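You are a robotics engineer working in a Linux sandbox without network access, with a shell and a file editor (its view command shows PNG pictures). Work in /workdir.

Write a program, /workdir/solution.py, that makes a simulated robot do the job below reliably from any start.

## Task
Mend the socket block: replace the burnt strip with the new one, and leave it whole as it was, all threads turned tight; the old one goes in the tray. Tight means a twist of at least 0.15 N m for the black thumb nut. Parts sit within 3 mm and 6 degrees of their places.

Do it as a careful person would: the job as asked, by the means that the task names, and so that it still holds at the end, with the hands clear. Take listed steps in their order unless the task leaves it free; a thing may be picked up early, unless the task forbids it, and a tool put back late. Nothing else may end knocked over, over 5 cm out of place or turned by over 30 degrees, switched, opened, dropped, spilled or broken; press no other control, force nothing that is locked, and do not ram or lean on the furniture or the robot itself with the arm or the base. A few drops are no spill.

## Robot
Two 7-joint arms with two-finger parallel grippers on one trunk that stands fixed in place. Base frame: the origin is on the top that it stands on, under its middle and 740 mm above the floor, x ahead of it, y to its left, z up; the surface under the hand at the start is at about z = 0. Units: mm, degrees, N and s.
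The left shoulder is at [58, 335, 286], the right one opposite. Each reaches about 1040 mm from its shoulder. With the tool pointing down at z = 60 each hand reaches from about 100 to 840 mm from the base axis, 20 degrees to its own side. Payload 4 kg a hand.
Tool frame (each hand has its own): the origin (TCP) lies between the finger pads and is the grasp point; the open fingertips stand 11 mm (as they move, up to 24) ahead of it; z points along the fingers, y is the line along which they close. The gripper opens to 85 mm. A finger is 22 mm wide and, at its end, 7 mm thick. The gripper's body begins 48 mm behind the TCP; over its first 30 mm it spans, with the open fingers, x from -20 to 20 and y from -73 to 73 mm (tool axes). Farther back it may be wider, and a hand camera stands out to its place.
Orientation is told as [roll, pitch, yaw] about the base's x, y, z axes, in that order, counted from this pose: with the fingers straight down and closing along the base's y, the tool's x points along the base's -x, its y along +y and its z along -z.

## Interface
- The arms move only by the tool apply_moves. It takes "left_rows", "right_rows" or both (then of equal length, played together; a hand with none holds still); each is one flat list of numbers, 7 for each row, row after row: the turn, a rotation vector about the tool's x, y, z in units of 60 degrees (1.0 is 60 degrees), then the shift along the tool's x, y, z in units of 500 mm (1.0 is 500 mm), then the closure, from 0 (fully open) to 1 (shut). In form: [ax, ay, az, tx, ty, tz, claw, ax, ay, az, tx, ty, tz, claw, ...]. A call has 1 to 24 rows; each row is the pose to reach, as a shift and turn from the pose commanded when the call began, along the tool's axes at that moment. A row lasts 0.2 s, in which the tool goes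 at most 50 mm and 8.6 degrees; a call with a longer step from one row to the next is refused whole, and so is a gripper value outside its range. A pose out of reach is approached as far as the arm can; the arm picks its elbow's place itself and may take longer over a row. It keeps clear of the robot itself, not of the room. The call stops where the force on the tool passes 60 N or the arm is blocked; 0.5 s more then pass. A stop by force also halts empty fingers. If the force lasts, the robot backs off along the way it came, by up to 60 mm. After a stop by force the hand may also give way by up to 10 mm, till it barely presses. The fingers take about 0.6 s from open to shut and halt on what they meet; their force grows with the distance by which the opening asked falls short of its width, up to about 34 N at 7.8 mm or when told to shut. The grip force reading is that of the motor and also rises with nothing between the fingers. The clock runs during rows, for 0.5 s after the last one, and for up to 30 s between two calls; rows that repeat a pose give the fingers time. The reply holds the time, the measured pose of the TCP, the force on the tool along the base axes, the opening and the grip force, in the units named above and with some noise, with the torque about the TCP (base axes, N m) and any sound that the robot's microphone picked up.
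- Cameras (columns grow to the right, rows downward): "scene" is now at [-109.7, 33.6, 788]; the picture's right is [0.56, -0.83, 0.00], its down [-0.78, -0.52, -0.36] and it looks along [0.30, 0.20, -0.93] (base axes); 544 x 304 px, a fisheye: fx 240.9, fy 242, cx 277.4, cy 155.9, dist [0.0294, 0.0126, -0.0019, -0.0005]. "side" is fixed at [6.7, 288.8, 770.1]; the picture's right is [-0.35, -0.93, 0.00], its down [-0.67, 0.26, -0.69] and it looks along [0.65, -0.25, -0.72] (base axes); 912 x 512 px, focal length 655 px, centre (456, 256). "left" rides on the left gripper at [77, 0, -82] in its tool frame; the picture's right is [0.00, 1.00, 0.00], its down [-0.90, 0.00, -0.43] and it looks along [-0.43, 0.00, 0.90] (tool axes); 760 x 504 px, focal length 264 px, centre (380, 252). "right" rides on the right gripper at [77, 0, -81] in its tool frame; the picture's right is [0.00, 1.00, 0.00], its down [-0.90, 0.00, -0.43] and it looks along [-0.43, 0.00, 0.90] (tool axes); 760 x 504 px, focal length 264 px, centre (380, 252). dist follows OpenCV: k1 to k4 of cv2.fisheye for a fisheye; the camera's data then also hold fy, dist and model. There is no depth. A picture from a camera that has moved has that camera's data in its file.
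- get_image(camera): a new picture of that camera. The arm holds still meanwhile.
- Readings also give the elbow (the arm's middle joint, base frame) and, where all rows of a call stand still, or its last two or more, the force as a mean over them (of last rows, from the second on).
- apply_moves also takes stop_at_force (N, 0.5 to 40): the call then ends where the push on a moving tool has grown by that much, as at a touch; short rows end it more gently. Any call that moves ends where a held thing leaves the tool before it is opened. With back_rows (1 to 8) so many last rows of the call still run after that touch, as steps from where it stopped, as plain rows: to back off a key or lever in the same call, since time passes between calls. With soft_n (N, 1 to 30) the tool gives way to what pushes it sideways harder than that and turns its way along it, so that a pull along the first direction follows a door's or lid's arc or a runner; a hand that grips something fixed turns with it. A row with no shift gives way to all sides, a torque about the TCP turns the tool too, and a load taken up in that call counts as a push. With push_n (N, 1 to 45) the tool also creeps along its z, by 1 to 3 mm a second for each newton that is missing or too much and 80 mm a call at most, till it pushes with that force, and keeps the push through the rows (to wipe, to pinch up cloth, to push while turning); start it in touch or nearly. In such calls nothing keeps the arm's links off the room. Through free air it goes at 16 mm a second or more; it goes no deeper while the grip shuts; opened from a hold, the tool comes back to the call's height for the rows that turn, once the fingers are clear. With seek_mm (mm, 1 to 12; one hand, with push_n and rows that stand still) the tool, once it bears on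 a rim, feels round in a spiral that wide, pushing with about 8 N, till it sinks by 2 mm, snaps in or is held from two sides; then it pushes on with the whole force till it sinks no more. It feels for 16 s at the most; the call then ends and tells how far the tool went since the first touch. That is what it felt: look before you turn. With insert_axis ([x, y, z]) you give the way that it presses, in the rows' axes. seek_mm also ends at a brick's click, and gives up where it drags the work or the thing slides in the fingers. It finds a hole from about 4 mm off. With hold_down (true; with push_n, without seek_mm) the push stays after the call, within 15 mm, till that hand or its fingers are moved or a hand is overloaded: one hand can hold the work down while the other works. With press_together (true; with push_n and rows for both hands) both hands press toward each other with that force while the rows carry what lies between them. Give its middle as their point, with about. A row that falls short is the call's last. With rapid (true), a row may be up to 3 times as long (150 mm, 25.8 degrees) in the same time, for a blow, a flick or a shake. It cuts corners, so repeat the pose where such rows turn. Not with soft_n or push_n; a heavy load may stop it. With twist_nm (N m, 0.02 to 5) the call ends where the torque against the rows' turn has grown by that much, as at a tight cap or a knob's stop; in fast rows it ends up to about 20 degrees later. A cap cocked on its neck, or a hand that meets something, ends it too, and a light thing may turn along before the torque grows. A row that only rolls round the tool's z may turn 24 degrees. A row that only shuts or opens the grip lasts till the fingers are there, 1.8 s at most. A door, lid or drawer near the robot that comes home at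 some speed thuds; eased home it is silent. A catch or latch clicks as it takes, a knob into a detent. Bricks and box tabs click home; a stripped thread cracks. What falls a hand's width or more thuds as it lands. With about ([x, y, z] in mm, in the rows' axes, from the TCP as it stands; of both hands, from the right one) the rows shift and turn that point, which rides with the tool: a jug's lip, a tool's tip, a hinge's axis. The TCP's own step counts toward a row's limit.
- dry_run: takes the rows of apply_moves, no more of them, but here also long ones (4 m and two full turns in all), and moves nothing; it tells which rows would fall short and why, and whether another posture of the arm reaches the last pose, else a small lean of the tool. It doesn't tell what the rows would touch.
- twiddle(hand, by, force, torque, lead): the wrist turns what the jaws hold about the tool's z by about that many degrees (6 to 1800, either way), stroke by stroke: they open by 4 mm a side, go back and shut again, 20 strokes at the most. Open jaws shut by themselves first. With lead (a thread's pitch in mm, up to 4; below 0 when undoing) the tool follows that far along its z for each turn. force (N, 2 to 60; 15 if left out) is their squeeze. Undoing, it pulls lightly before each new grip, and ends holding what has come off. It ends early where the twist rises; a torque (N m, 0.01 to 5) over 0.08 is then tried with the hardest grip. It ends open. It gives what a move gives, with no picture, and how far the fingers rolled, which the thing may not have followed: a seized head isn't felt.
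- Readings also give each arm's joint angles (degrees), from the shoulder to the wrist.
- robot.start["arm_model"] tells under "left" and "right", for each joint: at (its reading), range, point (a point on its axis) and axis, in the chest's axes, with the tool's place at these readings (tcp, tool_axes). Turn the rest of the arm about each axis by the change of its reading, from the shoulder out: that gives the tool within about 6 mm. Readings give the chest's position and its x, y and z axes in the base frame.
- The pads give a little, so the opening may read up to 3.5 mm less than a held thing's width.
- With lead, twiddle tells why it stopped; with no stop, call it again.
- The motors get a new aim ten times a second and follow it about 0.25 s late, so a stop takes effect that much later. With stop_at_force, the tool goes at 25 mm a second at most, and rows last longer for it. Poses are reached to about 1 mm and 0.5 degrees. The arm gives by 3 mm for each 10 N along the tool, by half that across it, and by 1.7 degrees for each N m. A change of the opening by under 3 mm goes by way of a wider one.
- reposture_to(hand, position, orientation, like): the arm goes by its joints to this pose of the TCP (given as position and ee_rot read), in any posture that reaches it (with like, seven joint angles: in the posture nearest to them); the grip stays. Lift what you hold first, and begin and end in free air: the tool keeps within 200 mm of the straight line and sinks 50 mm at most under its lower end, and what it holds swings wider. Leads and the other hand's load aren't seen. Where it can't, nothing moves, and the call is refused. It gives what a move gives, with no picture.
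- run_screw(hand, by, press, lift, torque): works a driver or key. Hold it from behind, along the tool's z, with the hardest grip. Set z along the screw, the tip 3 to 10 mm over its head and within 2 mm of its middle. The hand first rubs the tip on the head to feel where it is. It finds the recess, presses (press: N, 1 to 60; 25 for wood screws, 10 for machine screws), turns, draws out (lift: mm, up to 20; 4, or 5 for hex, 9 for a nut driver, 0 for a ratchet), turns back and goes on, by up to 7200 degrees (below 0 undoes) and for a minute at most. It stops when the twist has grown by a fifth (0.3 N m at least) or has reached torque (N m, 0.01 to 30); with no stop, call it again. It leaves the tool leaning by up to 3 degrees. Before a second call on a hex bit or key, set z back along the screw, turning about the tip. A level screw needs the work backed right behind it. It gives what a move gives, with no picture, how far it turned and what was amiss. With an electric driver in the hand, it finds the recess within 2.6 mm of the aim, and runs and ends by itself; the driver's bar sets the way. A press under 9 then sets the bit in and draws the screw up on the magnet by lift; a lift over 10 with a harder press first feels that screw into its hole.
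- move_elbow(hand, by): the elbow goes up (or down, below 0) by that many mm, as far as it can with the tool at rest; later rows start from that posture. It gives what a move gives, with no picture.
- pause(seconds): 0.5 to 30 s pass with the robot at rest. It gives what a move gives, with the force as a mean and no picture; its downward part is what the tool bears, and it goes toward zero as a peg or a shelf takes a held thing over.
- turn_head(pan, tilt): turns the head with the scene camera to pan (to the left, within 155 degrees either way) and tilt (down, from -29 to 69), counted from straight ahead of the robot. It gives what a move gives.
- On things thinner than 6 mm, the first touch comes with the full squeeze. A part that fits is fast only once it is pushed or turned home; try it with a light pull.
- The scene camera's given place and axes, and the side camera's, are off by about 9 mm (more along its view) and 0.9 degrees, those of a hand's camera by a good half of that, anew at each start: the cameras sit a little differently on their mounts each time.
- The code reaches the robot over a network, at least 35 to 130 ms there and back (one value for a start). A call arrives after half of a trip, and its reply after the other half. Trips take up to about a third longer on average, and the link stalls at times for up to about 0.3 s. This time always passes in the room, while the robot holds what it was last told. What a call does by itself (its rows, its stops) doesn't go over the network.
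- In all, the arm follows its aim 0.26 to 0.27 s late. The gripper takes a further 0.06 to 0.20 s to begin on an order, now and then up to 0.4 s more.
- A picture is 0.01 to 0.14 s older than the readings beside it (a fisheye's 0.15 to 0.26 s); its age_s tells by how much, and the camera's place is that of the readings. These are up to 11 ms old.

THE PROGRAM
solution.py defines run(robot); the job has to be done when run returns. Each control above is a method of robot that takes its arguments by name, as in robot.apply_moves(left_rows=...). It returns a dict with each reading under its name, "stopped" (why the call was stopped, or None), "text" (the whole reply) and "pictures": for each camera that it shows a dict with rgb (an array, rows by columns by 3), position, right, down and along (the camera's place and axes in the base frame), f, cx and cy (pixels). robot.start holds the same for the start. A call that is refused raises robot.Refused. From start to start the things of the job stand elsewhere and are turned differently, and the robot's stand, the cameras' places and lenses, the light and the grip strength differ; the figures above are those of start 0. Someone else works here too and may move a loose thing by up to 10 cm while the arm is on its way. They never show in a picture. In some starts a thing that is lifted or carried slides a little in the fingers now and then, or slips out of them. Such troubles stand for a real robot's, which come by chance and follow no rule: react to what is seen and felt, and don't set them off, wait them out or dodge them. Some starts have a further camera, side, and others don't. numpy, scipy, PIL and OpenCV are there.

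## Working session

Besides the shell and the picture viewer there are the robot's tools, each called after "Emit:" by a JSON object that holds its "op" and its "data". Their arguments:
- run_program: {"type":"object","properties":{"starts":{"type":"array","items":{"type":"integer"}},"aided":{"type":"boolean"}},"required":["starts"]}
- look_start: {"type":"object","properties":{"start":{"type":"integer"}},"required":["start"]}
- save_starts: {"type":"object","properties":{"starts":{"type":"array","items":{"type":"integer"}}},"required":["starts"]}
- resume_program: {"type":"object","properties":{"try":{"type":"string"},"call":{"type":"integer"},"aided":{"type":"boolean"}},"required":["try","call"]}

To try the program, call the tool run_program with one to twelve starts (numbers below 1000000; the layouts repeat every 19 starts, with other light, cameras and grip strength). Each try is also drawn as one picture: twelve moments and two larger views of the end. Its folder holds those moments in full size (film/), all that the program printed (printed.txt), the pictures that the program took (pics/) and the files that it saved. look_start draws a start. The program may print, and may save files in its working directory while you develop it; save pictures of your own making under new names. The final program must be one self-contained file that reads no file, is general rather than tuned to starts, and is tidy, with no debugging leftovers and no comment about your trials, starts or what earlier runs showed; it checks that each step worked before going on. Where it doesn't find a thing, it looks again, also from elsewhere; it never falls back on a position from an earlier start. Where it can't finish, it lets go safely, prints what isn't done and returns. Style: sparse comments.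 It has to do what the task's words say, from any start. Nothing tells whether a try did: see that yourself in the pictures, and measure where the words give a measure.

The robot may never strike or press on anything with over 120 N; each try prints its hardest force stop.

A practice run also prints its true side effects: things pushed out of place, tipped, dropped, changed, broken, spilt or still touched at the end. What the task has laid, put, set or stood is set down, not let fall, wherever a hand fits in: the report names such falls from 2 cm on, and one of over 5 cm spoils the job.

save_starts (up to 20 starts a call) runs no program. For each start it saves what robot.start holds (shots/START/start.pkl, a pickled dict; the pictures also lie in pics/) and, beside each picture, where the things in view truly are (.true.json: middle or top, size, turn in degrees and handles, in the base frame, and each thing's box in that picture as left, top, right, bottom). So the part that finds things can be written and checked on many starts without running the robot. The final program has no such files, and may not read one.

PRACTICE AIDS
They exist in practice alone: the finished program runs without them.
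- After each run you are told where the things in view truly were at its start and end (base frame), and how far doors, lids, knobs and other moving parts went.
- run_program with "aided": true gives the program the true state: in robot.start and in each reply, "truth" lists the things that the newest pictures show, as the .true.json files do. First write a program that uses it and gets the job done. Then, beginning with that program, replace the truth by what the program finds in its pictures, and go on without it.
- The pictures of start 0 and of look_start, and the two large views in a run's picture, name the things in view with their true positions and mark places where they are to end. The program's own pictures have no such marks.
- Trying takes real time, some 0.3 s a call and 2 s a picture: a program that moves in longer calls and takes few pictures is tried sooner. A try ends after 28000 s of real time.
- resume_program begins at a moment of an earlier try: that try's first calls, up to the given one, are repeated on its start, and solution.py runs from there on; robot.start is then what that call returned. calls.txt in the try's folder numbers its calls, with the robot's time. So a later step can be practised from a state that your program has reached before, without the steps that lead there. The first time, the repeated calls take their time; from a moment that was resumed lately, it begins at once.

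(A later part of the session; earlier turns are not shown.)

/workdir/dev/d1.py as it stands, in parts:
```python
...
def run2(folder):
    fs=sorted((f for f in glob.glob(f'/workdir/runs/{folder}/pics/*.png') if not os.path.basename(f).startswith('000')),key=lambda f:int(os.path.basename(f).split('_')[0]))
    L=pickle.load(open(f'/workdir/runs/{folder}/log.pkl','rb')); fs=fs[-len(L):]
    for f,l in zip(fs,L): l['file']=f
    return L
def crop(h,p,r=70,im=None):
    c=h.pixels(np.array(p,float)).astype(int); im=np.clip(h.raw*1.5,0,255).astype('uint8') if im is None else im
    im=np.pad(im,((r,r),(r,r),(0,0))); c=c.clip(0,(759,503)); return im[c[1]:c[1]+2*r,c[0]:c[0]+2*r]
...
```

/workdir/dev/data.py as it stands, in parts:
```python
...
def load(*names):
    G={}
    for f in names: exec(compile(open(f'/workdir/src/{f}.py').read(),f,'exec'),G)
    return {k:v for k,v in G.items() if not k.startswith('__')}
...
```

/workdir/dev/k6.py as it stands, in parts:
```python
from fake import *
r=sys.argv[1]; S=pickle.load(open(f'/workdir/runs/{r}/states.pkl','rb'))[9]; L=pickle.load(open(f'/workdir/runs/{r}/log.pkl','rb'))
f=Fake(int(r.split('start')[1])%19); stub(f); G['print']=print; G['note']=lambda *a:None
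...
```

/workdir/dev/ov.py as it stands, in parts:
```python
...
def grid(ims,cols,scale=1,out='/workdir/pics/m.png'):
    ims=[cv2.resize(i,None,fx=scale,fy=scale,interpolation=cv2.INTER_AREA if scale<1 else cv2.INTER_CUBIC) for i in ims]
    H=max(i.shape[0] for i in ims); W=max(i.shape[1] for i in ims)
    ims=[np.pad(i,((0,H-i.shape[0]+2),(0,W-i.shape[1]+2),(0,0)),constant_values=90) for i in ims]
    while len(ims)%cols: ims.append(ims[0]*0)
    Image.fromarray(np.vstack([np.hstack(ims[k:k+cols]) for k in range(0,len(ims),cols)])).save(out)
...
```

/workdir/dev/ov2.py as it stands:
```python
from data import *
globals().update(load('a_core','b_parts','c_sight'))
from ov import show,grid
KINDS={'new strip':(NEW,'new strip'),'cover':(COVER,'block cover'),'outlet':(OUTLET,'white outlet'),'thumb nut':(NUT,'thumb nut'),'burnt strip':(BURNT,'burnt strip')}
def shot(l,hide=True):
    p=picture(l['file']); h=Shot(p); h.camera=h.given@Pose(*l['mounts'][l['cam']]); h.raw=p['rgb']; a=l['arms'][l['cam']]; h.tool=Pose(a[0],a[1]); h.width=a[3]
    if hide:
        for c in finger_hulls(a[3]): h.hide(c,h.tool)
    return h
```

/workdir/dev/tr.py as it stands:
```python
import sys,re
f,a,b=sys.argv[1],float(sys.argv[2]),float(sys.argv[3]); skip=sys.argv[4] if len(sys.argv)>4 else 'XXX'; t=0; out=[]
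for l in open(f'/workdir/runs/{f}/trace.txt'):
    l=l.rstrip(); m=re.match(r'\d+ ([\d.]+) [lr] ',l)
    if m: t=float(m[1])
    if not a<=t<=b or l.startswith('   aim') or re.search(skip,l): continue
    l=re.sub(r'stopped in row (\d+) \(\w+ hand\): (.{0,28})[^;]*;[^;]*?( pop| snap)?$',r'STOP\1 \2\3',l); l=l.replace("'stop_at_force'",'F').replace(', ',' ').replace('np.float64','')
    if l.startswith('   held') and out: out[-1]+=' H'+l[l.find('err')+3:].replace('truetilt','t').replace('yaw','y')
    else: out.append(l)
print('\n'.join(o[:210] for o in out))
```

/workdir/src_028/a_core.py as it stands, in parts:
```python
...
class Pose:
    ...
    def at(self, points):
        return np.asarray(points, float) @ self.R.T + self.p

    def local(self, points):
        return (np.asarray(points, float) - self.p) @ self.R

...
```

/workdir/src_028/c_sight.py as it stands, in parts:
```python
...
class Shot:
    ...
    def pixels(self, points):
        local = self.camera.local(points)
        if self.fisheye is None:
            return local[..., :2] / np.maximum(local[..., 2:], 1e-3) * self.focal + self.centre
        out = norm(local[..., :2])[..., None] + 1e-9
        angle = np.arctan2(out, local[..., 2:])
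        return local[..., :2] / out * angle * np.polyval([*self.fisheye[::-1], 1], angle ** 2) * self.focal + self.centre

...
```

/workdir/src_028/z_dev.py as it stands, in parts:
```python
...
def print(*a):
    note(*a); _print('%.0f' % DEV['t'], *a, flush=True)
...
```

```bash
cd /workdir; python3 dev/tr.py 028_start116 305 420 | cut -c1-190 | head -90; ls runs/028_start116/pics | tail -60 | tr '\n' ' '; cat dev/d1.py | head -60
```

```text
157 305.1 l turn_to<unscrew<remove  p[357.3 383.6 73.8] w25.7 g29 f[0.2 0.2 0.4] tq[-0.02 0.02 -0.02]
158 306.9 l comes_free<unscrew<remove  p[357.3 383.5 78.6] w25.7 g29 f[0.0 -0.19 -0.09] tq[0.0 0.01 -0.01] H [ 0.6 -0.  -0.8] y 7.3 t 0
159 307.7 l turn_to<unscrew<remove  p[357.4 383.6 81.6] w25.7 g29 f[1.1 -0.2 -0.5] tq[0.03 -0.02 0.0] H [ 0.1  0.7 -0.8] y 7.3 t 0
160 310.2 l turn_to<unscrew<remove  p[357.1 383.9 82.1] w25.7 g29 f[0.1 0.6 0.1] tq[-0.01 0.04 -0.02] H [-0.1 -0.1 -0.3] y 7.5 t 0
161 312.1 l comes_free<carry<set_down  p[357.4 383.9 87.3] w25.7 g29 f[-0.12 0.16 0.14] tq[-0.01 -0.01 0.01] H [ 0.1 -0.3 -0.1] y 7.4 t 0
162 312.9 l carry<set_down<park  p[357.4 383.8 88.2] w25.7 g29 f[0.2 -0.3 0.7] tq[-0.02 -0.02 0.0] H [ 0.  -0.4 -0.2] y 7.4 t 0
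163 313.9 l carry<set_down<park  p[335.3 416.2 88.7] w25.7 g29 f[-0.2 0.0 0.0] tq[0.05 0.0 0.02] H [ 0.2 -0.  -0.7] y -7.5 t 0
164 314.7 l carry<set_down<park  p[332.8 418.8 79.4] w25.7 g30 f[1.6 -0.5 0.2] tq[-0.01 0.02 0.04] H [-0.4  0.1 -0. ] y -7.1 t 0
165 315.5 l carry<set_down<park  p[324.3 432.5 79.4] w25.7 g29 f[-0.7 0.0 -0.6] tq[-0.02 0.0 0.0] H [-0.3 -0.5 -0. ] y -7.3 t 0
166 316.5 l carry<set_down<park  p[321.8 436.0 61.7] w12.3 g3 f[-0.7 0.0 0.2] tq[0.0 -0.03 0.0] H [ 4.  -6.9 22.3] y -4.9 t 41
## 316 Setback: the thumb nut slipped out of the fingers.
167 317.7 l grip<let_go<recover  p[322.0 435.9 61.7] w40.1 g0 f[-0.08 -0.06 -0.06] tq[0.0 0.02 0.02]
168 318.9 l back_off<let_go<recover  p[322.7 436.6 107.1] w40.1 g0 f[0.1 0.9 0.0] tq[-0.01 -0.02 -0.01]
169 320.1 l grip<view<check_block  p[322.7 436.7 106.8] w85.0 g0 f[-0.16 0.09 -0.05] tq[0.01 0.02 -0.01]
170 321.6 l travel<view<check_block  p[435.7 461.7 155.4] w85.0 g0 f[0.4 -0.2 0.2] tq[0.01 -0.01 -0.01]
172 picture 16 ['view' 'check_block' 'remove']
   confirm socket block ['find' 'check_block' 'remove'] ways[0 1 5] moved [-0.1 -0.5  0. ] sure 0.92
## 323   block [449.6 476.    0. ] 45.28
173 324.3 l travel<view<look_at  p[301.2 415.9 100.5] w85.0 g0 f[-0.1 -0.2 -0.9] tq[-0.03 0.01 0.01]
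175 picture 17 ['view' 'look_at' 'study' 'locate']
   confirm thumb nut ['find' 'study' 'locate'] ways[0 1 2 5] moved [-13.2   1.4 -11.8] sure 0.89
   confirm thumb nut ['find' 'study' 'locate'] ways[0 1 2 5] moved [ -5.4  -1.3 -11.9] sure 0.89
176 326.7 l travel<view<look_at  p[331.0 375.0 88.2] w85.0 g0 f[0.9 -0.5 0.1] tq[0.05 0.01 -0.01]
178 picture 18 ['view' 'look_at' 'study' 'locate']
   confirm thumb nut ['measure' 'study' 'locate'] ways[0 1 2 5] moved [0.9 0.7 1.9] sure 0.85
   confirm thumb nut ['resting' 'measure' 'study'] ways[0 1 5] moved [0. 0. 0.] sure 0.85
## 328   study thumb nut True [-125.5   72.9    0. ] 174.10 tilt 0.0 err [ -3.1   3.3 -13.5] yaw -0.6 truetilt 41
## 328   located thumb nut [-125.5   72.9    0. ] 174.10 tilt 0.0 err [ -3.1   3.3 -13.5] yaw -0.6 truetilt 41
## 328   rescue tilt 0 grip [-125.5   72.9   35. ] head -36 lean 0 open 39 end [-90. 200.  35.] head -30 lean 0 left 0 cpu 28
179 330.3 l travel<reach_for<rescue  p[310.1 438.8 79.3] w39.7 g0 f[0.4 0.3 0.2] tq[-0.06 0.02 -0.02]
180 331.3 l settle<reach_for<rescue  p[309.5 438.3 52.7] w39.7 g0 f[0.0 -0.5 -0.2] tq[-0.02 -0.02 -0.02]
182 picture 19 ['reach_for' 'rescue' 'take' 'remove']
   confirm thumb nut ['confirmed' 'reach_for' 'rescue'] ways[0 1 5] moved [-1.8 -0.7  0. ] sure 0.79
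183 334.2 l descend<reach_for<rescue {F: 8} p[308.8 437.9 39.5] w39.7 g0 f[0.1 0.5 2.9] tq[-0.06 0.02 0.0] STOP4 the force on the tool change
## 334 Setback: the fingers met something on their way down.
184 335.2 l grip<recover  p[309.2 438.0 39.0] w49.6 g0 f[-0.15 -0.34 0.34] tq[0.01 -0.02 -0.02]
185 336.4 l back_off<recover  p[309.4 437.3 84.6] w49.6 g0 f[0.0 0.3 0.4] tq[-0.02 -0.01 0.02]
186 337.6 l grip<view<check_block  p[309.3 437.2 84.3] w85.2 g0 f[-0.17 0.1 -0.06] tq[0.0 0.02 -0.02]
187 340.0 l travel<view<check_block  p[435.3 461.9 154.3] w85.2 g0 f[-0.7 -0.6 -1.3] tq[-0.01 0.02 0.03]
189 picture 20 ['view' 'check_block' 'remove']
   confirm socket block ['find' 'check_block' 'remove'] ways[0 1 5] moved [-0.   0.1  0. ] sure 0.93
## 341   block [449.6 476.1   0. ] 45.23
190 343.6 l travel<view<look_at  p[289.9 417.6 90.5] w85.2 g0 f[-0.4 0.4 0.3] tq[0.02 0.03 0.01]
192 picture 21 ['view' 'look_at' 'study' 'locate']
   confirm thumb nut ['find' 'study' 'locate'] ways[0 1 2 5] moved [ 0.  -0.3  0.3] sure 0.90
193 345.9 l travel<view<look_at  p[332.1 374.7 90.3] w85.2 g0 f[0.1 -0.1 0.0] tq[0.06 0.01 -0.02]
195 picture 22 ['view' 'look_at' 'study' 'locate']
   confirm thumb nut ['measure' 'study' 'locate'] ways[0 1 2 5] moved [0.4 0.4 1.4] sure 0.86
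   confirm thumb nut ['resting' 'measure' 'study'] ways[0 1 5] moved [-0.6 -0.1  0. ] sure 0.86
## 347   study thumb nut True [-125.8   72.8    0. ] 178.90 tilt 0.0 err [ -3.2   3.4 -13.5] yaw 3.2 truetilt 40
## 347   located thumb nut [-125.8   72.8    0. ] 178.90 tilt 0.0 err [ -3.2   3.4 -13.5] yaw 3.2 truetilt 40
## 347   rescue tilt 0 grip [-125.8   72.8   35. ] head -1 lean 0 open 40 end [-90. 200.  35.] head 0 lean 0 left 0 cpu 29
196 349.6 l travel<reach_for<rescue  p[309.9 438.9 79.4] w41.1 g0 f[1.0 -0.8 -0.2] tq[-0.03 -0.01 0.03]
197 350.6 l settle<reach_for<rescue  p[309.3 438.7 52.4] w41.1 g0 f[0.4 -0.4 -0.3] tq[0.03 0.02 0.01]
199 picture 23 ['reach_for' 'rescue' 'take' 'remove']
   confirm thumb nut ['confirmed' 'reach_for' 'rescue'] ways[0 1 5] moved [-3.9 -2.8  0. ] sure 0.84
200 353.3 l descend<reach_for<rescue {F: 8} p[309.1 438.2 34.7] w40.5 g0 f[0.1 -1.2 0.4] tq[0.03 0.0 -0.04]
201 358.9 l grip<close_on<rescue  p[312.4 435.8 35.2] w18.3 g29 f[4.63 -4.68 -1.01] tq[-0.01 -0.16 0.36]
## 359 Setback: the fingers did not close on the thumb nut.
202 360.3 l grip<recover  p[312.3 435.7 35.2] w28.3 g0 f[0.06 0.12 -0.06] tq[-0.03 0.02 -0.04]
203 361.5 l back_off<recover  p[309.6 437.4 80.1] w28.3 g0 f[0.2 -0.1 0.1] tq[-0.04 0.01 0.01]
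204 362.9 l grip<view<check_block  p[309.6 437.4 79.7] w85.1 g0 f[0.23 0.0 -0.25] tq[-0.03 0.02 -0.01]
205 364.3 l travel<view<check_block  p[436.1 462.4 154.9] w85.1 g0 f[-0.8 -0.4 -0.7] tq[-0.03 -0.01 -0.02]
207 picture 24 ['view' 'check_block' 'remove']
   confirm socket block ['find' 'check_block' 'remove'] ways[0 1 5] moved [-0.8  0.9  0. ] sure 0.92
## 365   block [448.8 477.    0. ] 44.59
208 367.2 l travel<view<look_at  p[288.4 417.0 90.1] w85.1 g0 f[-1.0 0.9 -0.5] tq[0.03 -0.06 -0.01]
210 picture 25 ['view' 'look_at' 'study' 'locate']
   confirm thumb nut ['find' 'study' 'locate'] ways[0 1 2 5] moved [ -3.6  -2.3 -15.3] sure 0.83
211 369.5 l travel<view<look_at  p[327.6 372.0 74.3] w85.1 g0 f[0.5 0.1 0.6] tq[0.02 -0.01 0.01]
213 picture 26 ['view' 'look_at' 'study' 'locate']
   confirm thumb nut ['measure' 'study' 'locate'] ways[0 1 2 5] moved [ 3.5  4.9 25. ] sure 0.79
## 371   study thumb nut True [-123.6   62.1   26. ] -18.30 tilt 101.8 err [ 1.1 -3.1  2.5] yaw -0.7 truetilt 90
## 371   located thumb nut [-123.6   62.1   26. ] -18.30 tilt 101.8 err [ 1.1 -3.1  2.5] yaw -0.7 truetilt 90
## 371   rescue tilt 102 grip [-123.7   82.2   38.4] head -90 lean 40 open 40 end [ -87.8 -105.9   32.9] head -30 lean -48 left 14 cpu 34
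214 376.5 l travel<reach_for<rescue  p[327.2 372.6 134.7] w40.5 g0 f[0.0 0.1 0.0] tq[0.0 -0.01 0.0]
215 383.1 l swing<travel<reach_for  p[302.9 448.8 143.2] w40.5 g0 f[1.1 0.5 0.3] tq[-0.01 0.03 0.0]
216 384.5 l travel<reach_for<rescue  p[302.4 448.0 82.7] w40.5 g0 f[0.0 0.3 -0.3] tq[0.0 -0.01 -0.01]
217 385.5 l settle<reach_for<rescue  p[303.2 448.2 56.2] w40.5 g0 f[-0.6 -0.3 0.0] tq[0.02 0.04 0.01]
219 picture 27 ['reach_for' 'rescue' 'take' 'remove']
   confirm thumb nut ['confirmed' 'reach_for' 'rescue'] ways[0 1 5] moved [-0.5 -0.6 -0.3] sure 0.93
220 388.3 l descend<reach_for<rescue {F: 8} p[302.6 449.7 45.0] w40.5 g0 f[-0.8 0.1 1.2] tq[0.04 -0.02 -0.01] STOP4 the force on the tool change
## 388 Setback: the fingers met something on their way down.
221 389.3 l grip<recover  p[302.7 449.7 45.0] w50.2 g0 f[0.09 -0.23 0.02] tq[0.03 -0.04 0.03]
222 390.5 l back_off<recover  p[302.5 449.3 89.5] w50.2 g0 f[0.1 -0.2 -0.1] tq[0.03 -0.01 0.02]
223 391.7 l grip<view<check_block  p[302.5 449.9 89.6] w85.2 g0 f[0.2 0.16 -0.02] tq[0.03 -0.02 0.0]
224 392.6 l travel<view<check_block  p[302.5 449.9 89.6] w85.2 g0 f[0.11 0.08 0.04] tq[0.01 0.01 -0.03]
225 398.6 l swing<travel<view  p[434.4 462.7 155.1] w85.2 g0 f[-0.2 0.0 -0.4] tq[-0.01 -0.01 -0.01]
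226 399.4 l travel<view<check_block  p[434.3 462.8 154.8] w85.2 g0 f[-0.13 0.01 -0.04] tq[0.0 0.02 -0.01]
228 picture 28 ['view' 'check_block' 'remove']
212_left.json 212_left.png 216_left.json 216_left.png 224_left.json 224_left.png 227_left.json 227_left.png 230_left.json 230_left.png 234_left.json 234_left.png 243_left.json 243_left.png 246_left.json 246_left.png 249_left.json 249_left.png 256_left.json 256_left.png 265_left.json 265_left.png 268_left.json 268_left.png 272_left.json 272_left.png 276_left.json 276_left.png 283_left.json 283_left.png 286_left.json 286_left.png 290_left.json 290_left.png 296_left.json 296_left.png 305_left.json 305_left.png 308_left.json 308_left.png 311_left.json 311_left.png 318_left.json 318_left.png 328_left.json 328_left.png 331_left.json 331_left.png 334_left.json 334_left.png 338_left.json 338_left.png 346_left.json 346_left.png 349_left.json 349_left.png 352_left.json 352_left.png 360_left.json 360_left.png from ov2 import *
def run2(folder):
    fs=sorted((f for f in glob.glob(f'/workdir/runs/{folder}/pics/*.png') if not os.path.basename(f).startswith('000')),key=lambda f:int(os.path.basename(f).split('_')[0]))
    L=pickle.load(open(f'/workdir/runs/{folder}/log.pkl','rb')); fs=fs[-len(L):]
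    for f,l in zip(fs,L): l['file']=f
    return L
def crop(h,p,r=70,im=None):
    c=h.pixels(np.array(p,float)).astype(int); im=np.clip(h.raw*1.5,0,255).astype('uint8') if im is None else im
    im=np.pad(im,((r,r),(r,r),(0,0))); c=c.clip(0,(759,503)); return im[c[1]:c[1]+2*r,c[0]:c[0]+2*r]
if __name__=='__main__':
    L=run2('021_start28'); ims=[]
    for i,p in ((7,(720,169,15)),(9,(720,169,15)),(17,(588,195,9)),(19,(588,195,9)),(22,(793,238,8)),(24,(793,238,8)),(27,(808,208,8)),(29,(808,208,8))): ims.append(crop(shot(L[i]),p,60))
    for i in (42,44): ims.append(cv2.resize(crop(shot(L[i]),(660,296,12),200),(120,120),interpolation=cv2.INTER_AREA))
    grid(ims,5,2.2)
```

```bash
cd /workdir/dev; cat > /tmp/a.py <<'E'
import sys; sys.path.insert(0,'/workdir/dev')
from d1 import *
L=run2('028_start116'); ims=[]
for i in (17,18,19,23,25,26,27): ims.append(crop(shot(L[i]),(309,440,22),90))
grid(ims,4,1.8)
E
python3 /tmp/a.py
```

```text
(no output)
```

View /workdir/pics/m.png

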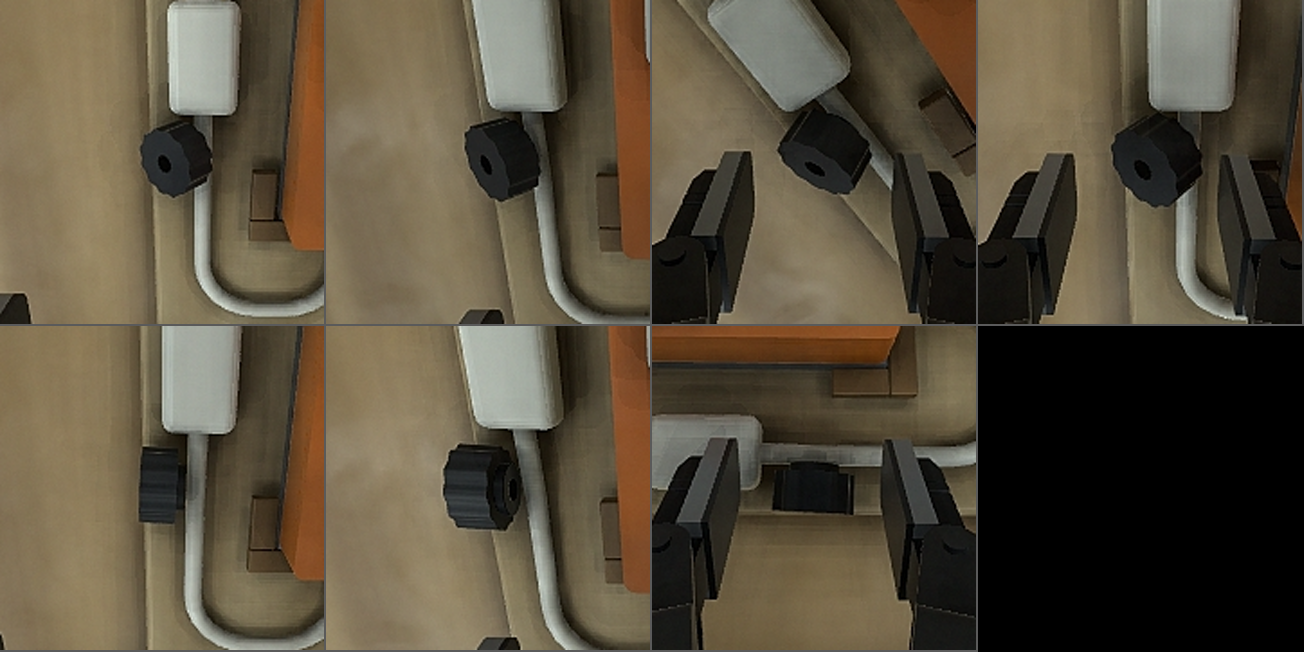

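```bash
cd /workdir/dev; cat ov2.py | head -40; ls ../runs | tail -30 | tr '\n' ' '; grep -n "log\b\|log.append\|LOG" ../src/z_dev.py | head
```

```text
from data import *
globals().update(load('a_core','b_parts','c_sight'))
from ov import show,grid
KINDS={'new strip':(NEW,'new strip'),'cover':(COVER,'block cover'),'outlet':(OUTLET,'white outlet'),'thumb nut':(NUT,'thumb nut'),'burnt strip':(BURNT,'burnt strip')}
def shot(l,hide=True):
    p=picture(l['file']); h=Shot(p); h.camera=h.given@Pose(*l['mounts'][l['cam']]); h.raw=p['rgb']; a=l['arms'][l['cam']]; h.tool=Pose(a[0],a[1]); h.width=a[3]
    if hide:
        for c in finger_hulls(a[3]): h.hide(c,h.tool)
    return h
021_start28 022_start28 023_start28 024_start28 025_start28 026_start28 027_start76 027_start78 027_start79 027_start80 027_start82 027_start84 027_start87 027_start89 027_start91 027_start92 027_start93 027_start94 028_start100 028_start102 028_start104 028_start105 028_start107 028_start109 028_start116 028_start117 028_start125 028_start78 028_start87 028_start96 6:DEV = dict(t=0, log=[], trace=open('trace.txt', 'w'), truth=[], job=None)
39:                DEV['log'].append(dict(tag=' '.join(names), cam=k['camera'], truth=[t for t in r.get('truth', []) if 'centre' in t], n=self.n,
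42:                pickle.dump(DEV['log'], open('log.pkl', 'wb'))
43:                DEV['trace'].write('%d picture %d %s\n' % (self.n, len(DEV['log']) - 1, names[:4])); return r
```

```bash
cd /workdir; cat src/z_dev.py; cat dev/x_slip.py; cat dev/mk.sh; cat dev/build.sh
```

```text
# DEV instrumentation
import pickle, sys, time, traceback
np.set_printoptions(precision=1, suppress=True, linewidth=220)
DEV = dict(t=0, log=[], trace=open('trace.txt', 'w'), truth=[], job=None)
NAMES = {'thumb nut': 'thumb nut', 'cover': 'block cover', 'outlet': 'white outlet', 'new strip': 'new strip', 'burnt strip': 'burnt strip', 'tray': 'tray'}
def note(*a):
    line = ' '.join(['%.0f' % DEV['t']] + [('%.2f' % v if isinstance(v, float) else str(v)) for v in a])
    DEV['trace'].write('## ' + line + '\n'); DEV['trace'].flush()
_print = print
def print(*a):
    note(*a); _print('%.0f' % DEV['t'], *a, flush=True)
def stack():
    names, fr = [], sys._getframe(2)
    while fr:
        if fr.f_code.co_name not in ('wrapped', 'play', 'go', 'attempt', 'run', 'shift', 'shoot', '<module>', 'ask', 'picture', 'push') and fr.f_globals is globals(): names.append(fr.f_code.co_name)
        fr = fr.f_back
    return names
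def true_of(kind, pose):
    c = [t for t in DEV['truth'] if NAMES.get(kind.name, '?') in t['name'] and 'centre' in t]
    if not c: return ''
    mid = pose.at(UP * kind.size[2] / 2); t = min(c, key=lambda t: norm(mid - t['centre']))
    return 'err %s yaw %.1f truetilt %s' % ((mid - t['centre']) @ flat((0, 0, 0), DEV['job'].block.heading).R, wrap(pose.heading - t['yaw'], kind.period), t.get('tilt'))
def hook(cls, name, after):
    inner = getattr(cls, name)
    def wrapped(self, *a, **k):
        r = inner(self, *a, **k); after(self, r, *a, **k); return r
    setattr(cls, name, wrapped)
class Spy:
    def __init__(self, robot): self._r, self.n = robot, 0
    def __getattr__(self, name):
        f = getattr(self._r, name)
        if name in ('start', 'Refused'): return f
        def wrapped(**k):
            r = f(**k); self.n += 1; job = DEV['job']; names = stack()
            if 'truth' in r and name == 'get_image': DEV['truth'] = r['truth']
            if name == 'get_image':
                DEV['log'].append(dict(tag=' '.join(names), cam=k['camera'], truth=[t for t in r.get('truth', []) if 'centre' in t], n=self.n,
                                       arms={a.side: (a.pose.p, a.pose.R, a.q, a.width) for a in job.rig.arms}, mounts={a.side: (m.p, m.R) for a, m in job.eyes.mounts.items()},
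                                       held=job.load and (job.load.kind.name, job.held.p, job.held.R), block=job.block and (job.block.p, job.block.heading)))
                pickle.dump(DEV['log'], open('log.pkl', 'wb'))
                DEV['trace'].write('%d picture %d %s\n' % (self.n, len(DEV['log']) - 1, names[:4])); return r
            if name == 'pause': DEV['t'] = r['t']; return r
            DEV['t'] = r['t']; DEV['last'] = r; side = k.get('hand') or ('right' if 'right_rows' in k else 'left' if 'left_rows' in k else job.worker.side)
            DEV['trace'].write('%d %.1f %s %s %s p%s w%.1f g%.0f f%s tq%s %s %s\n' % (self.n, r['t'], side[0], '<'.join(names[1:4]), {a: b for a, b in k.items() if 'rows' not in a and a not in ('hand', 'position', 'orientation', 'like', 'insert_axis')} or '', r[side + '_position'], r[side + '_gripper_width'], r[side + '_finger_force'], r.get(side + '_mean force', r[side + '_wrist_force']), r[side + '_wrist_torque'], r['stopped'] or '', r.get('heard') or ''))
            if job.load and 'truth' in r:
                DEV['truth'] = r['truth']; T = Pose(r[job.carrier.side + '_position'], Rotation.from_euler('xyz', r[job.carrier.side + '_ee_rot'], degrees=True).as_matrix() @ LEVEL)
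                DEV['trace'].write('   held %s %s\n' % (job.load.kind.name, true_of(job.load.kind, T @ job.held)))
            DEV['trace'].flush()
            if r.get('heard'): note('  heard', r['heard'], names[1:4])
            if 'seek_mm' in k: note('  seek', r['stopped'], r[side + '_position'], [l for l in r['text'].split('\n') if 'touch' in l or 'seek' in l])
            return r
        return wrapped
_init = Job.__init__
def init(self, robot): DEV['job'] = self; _init(self, robot if isinstance(robot, Spy) else Spy(robot))
Job.__init__ = init
_attempt = Job.attempt
def attempt(self, step, *a, **k):
    P = lambda p: p and (p.p.tolist(), p.R.tolist())
    DEV.setdefault('states', []).append(dict(n=self.rig.robot.n, block=P(self.block), leaflet=P(self.eyes.leaflet), worker=self.worker.side, snaps=self.rig.snaps, holding=self.holding,
        mounts={a.side: P(m) for a, m in self.eyes.mounts.items()}, parts=[(P(p.pose), P(p.spot), p.steady) for p in self.parts],
        start={k: v for k, v in self.rig.robot.start.items() if k in ('arm_model', 'chest position', 'chest axes')}))
    pickle.dump(DEV['states'], open('states.pkl', 'wb'))
    note('====', getattr(step, '__name__', ''), a[0].kind.name if a else '', 'cpu %.0f' % time.process_time()); return _attempt(self, step, *a, **k)
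Job.attempt = attempt
def loc(job, p): return job.block.local(p.p), round(wrap(p.heading - job.block.heading), 1), 'tilt %.1f' % p.tilt
hook(Finder, 'locate', lambda s, r, part: note('  located', part.kind.name, *loc(s, part.pose), true_of(part.kind, part.pose)))
hook(Finder, 'study', lambda s, r, part, guess: note('  study', part.kind.name, r, *loc(s, part.pose if r else guess), true_of(part.kind, part.pose) if r else ''))
hook(Finder, 'move_block', lambda s, r, b: note('  block', b.p, b.heading))
hook(Eyes, 'calibrate', lambda s, r, arm, *a: note('  mount', s.mounts[arm].p, rotvec(s.mounts[arm].R)))
hook(Finder, 'look_round', lambda s, r: note('  leaflet', s.eyes.leaflet and loc(s, s.eyes.leaflet)))
hook(Job, 'lay_out', lambda s, r: note('  spots', *[s.block.local(p.spot.p).round() for p in s.parts if p.spot]))
hook(Job, 'plan_fetch', lambda s, r: r and note('  fetch', r[0].side, r[1].p, facing(r[1]), 'lean', np.degrees(np.arccos(-r[1].R[2, 2])), r[3], 'to', r[-1].p))
hook(Job, 'tighten', lambda s, r, *a: note('  twist', float(r), 'heading %.0f' % facing(s.worker.pose), s.worker.width))
hook(Handler, 'touch_down', lambda s, r, *a: note('  touch', float(r)))
_lower = Handler.put_in
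def lower(s, end, *a):
    try: return _lower(s, end, *a)
    finally: note('  seat', (s.worker.pose.p - end.p) @ s.block.R)
Handler.put_in = lower
hook(Arm, 'press', lambda s, r, *a, **k: note('  press', a, k, float(r), s.pose.p))
_confirm = confirm
def confirm(kind, shots, guess, ways=LYING):
    r = _confirm(kind, shots, guess, ways)
    DEV['trace'].write('   confirm %s %s ways%s moved %s sure %.2f\n' % (kind.name, stack()[:3], ways, r[0].p - guess.p, r[1])); return r
_check = Handler.check_hold
def check(s, arm):
    before = s.held
    try: return _check(s, arm)
    finally: note('  hold', s.load.kind.name, true_of(s.load.kind, arm.pose @ before), 'changed', s.held.p - before.p, rotvec(before.R.T @ s.held.R))
Handler.check_hold = check
_play = Arm.play
def play(s, way, **o):
    a0, p0 = s.aim.p, s.pose.p
    r = _play(s, way, **o)
    if not r and 'push_n' not in o: DEV['trace'].write('   aim %s %s\n' % (s.side, ' '.join('%.2f' % v for v in (*a0, *p0, *s.aim.p, *s.pose.p, len(way)))))
    return r
Arm.play = play
_way = Handler.lowest_way
def lowest(s, arm, q, start, end, load, *a):
    r = _way(s, arm, q, start, end, load, *a)
    if r and s.load and s.load.kind.long is None: note('  way', s.load.kind.name, *['(%d,%d,%d)' % (*s.block.local((p @ s.held).p)[:2].round(), round(placed(p, load)[:, 2].min() - 4)) for p in r])
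    return r
Handler.lowest_way = lowest
hook(Handler, 'plan_rescue', lambda s, r, part: note('  rescue', 'tilt %.0f' % part.pose.tilt, 'grip', s.block.local(r[0].p), 'head %.0f lean %.0f open %.0f' % (facing(r[0]) - s.block.heading, angle_about(r[0].R[:, 1], -UP, r[0].R[:, 2]), r[2]), 'end', s.block.local(r[3].p), 'head %.0f lean %.0f' % (facing(r[3]) - s.block.heading, angle_about(r[3].R[:, 1], -UP, r[3].R[:, 2])), 'left %.0f' % (r[3] @ r[0].inverse() @ part.pose).tilt, 'cpu %.0f' % time.process_time()))

def slip(job, part, how):
    """Drops or flips the part, then lets the job's own steps bring it back to its spot."""
    try:
        job.check_block(); job.locate(part)
        if how[0] == 'flip':
            lie = Pose(np.zeros(3), spin(how[1])); true = part.pose
            part.pose = true @ lie.moved(-part.kind.foot(lie)) ; old, part.spot = part.spot, None
            with suppress(Setback): job.spot(part, 70, 620)
            part.spot = part.spot or old
            grip, q, opening, end = job.plan_rescue(part); fake, part.pose = part.pose, true
            job.reach_for(job.worker, part, grip, opening); part.pose = fake; job.close_on(job.worker, part, part.kind.foot(fake), 20); job.set_down(job.worker, end)
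        else:
            drop(job, part, part.home.p[0] + (how[2] if len(how) > 2 else 0), *how[:2]); job.let_go(job.worker); part.pose = flat(part.pose.p * (1, 1, 0) + UP * 10, part.pose.heading)
    except Setback as e:
        print('cannot drop', e); job.recover(); return True
    job.recover(); job.view(part.pose.p, 240, job.block.heading)
    print('DROPPED', part.kind.name, part.home.p[0], how, tell(job, truth_near(job, part)), 'pic', len(DEV['log']) - 1)
    def back(part):
        job.locate(part)
        print('      seen tilt %.0f' % part.pose.tilt, true_of(part.kind, part.pose))
        if not job.parked(part):
            job.take(part, job.spot(part)); job.park(part)
    try: job.attempt(back, part, tries=6)
    except Stuck: print('   STUCK'); return False
    print('   back'); return True
def series(job, parts, drops):
    for k, how in drops:
        if parts[k] and not slip(job, parts[k], how): parts[k] = None
_cu = collar_up
def collar_up(shots, nut):
    ring = spin(np.outer(range(0, 360, 15), UP))[None, :, 0]
    inner, outer = (np.median(overhead('light', shots, nut.at(ring * radius + UP * 15))) for radius in (5.8, 9.6))
    note('  collar ratio', float(outer / inner), true_of(NUT, nut)); return _cu(shots, nut)
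def run(robot):
    job = restored(robot)
    series(job, list(job.nuts), [(1, (80, 18)), (0, (45, 54)), (1, (20, 63, 20)), (0, (36, 63)), (1, (84, 27)), (0, (30, 54, -30))])
# mk.sh RUN STATE_INDEX script.py
cd /workdir; python3 -c "
import pickle;S=pickle.load(open('runs/$1/states.pkl','rb'))[$2];open('/tmp/x.py','w').write('STATE = '+repr(S)+'\n'+open('dev/x_state.py').read()+open('$3').read());print('call',S['n'])"; bash dev/build.sh dev /tmp/x.py
cd /workdir; cat src/a_core.py src/b_parts.py src/c_sight.py src/d_job.py > solution.py
[ "$1" = dev ] && cat src/z_dev.py >> solution.py
[ -n "$2" ] && cat $2 >> solution.py
python3 -c "import ast;ast.parse(open('solution.py').read())"; wc -l solution.py
```

```bash
cd /workdir/dev; cat > /tmp/a.py <<'E'
import sys; sys.path.insert(0,'/workdir/dev')
from d1 import *
ims=[]
for r in ('028_start116','028_start100','028_start102','028_start117','028_start125','028_start87'):
    L=run2(r); S=pickle.load(open(f'/workdir/runs/{r}/states.pkl','rb'))[1]; B=Pose(S['block'][0],np.array(S['block'][1]))
    l=L[0]; l['mounts']={k:(np.array(v[0]),np.array(v[1])) for k,v in S['mounts'].items()}
    h=shot(l); u,v=np.meshgrid(np.arange(-240,0,.5),np.arange(110,-50,-.5))
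    pts=B.at(np.dstack([u,v,0*u+(16 if len(sys.argv)<2 else float(sys.argv[1]))])); px=np.float32(h.pixels(pts))
    im=cv2.remap(np.clip(h.raw*1.5,0,255).astype('uint8'),px,None,cv2.INTER_CUBIC)
    for a in range(-240,0,20): cv2.line(im,((a+240)*2,0),((a+240)*2,6),(255,0,0)); cv2.putText(im,str(a),((a+240)*2,16),0,.3,(0,0,255))
    for a in range(-40,110,20): cv2.line(im,(0,(110-a)*2),(6,(110-a)*2),(255,0,0)); cv2.putText(im,str(a),(8,(110-a)*2),0,.3,(0,0,255))
    ims.append(im); print(r,B.local(h.camera.p).round())
grid(ims,3,1)
E
python3 /tmp/a.py
```

```text
028_start116 [-120.   37.  371.]
028_start100 [-117.   35.  358.]
028_start102 [-97.  43. 357.]
028_start117 [-109.   42.  361.]
028_start125 [-112.   40.  366.]
028_start87 [-106.   36.  353.]
```

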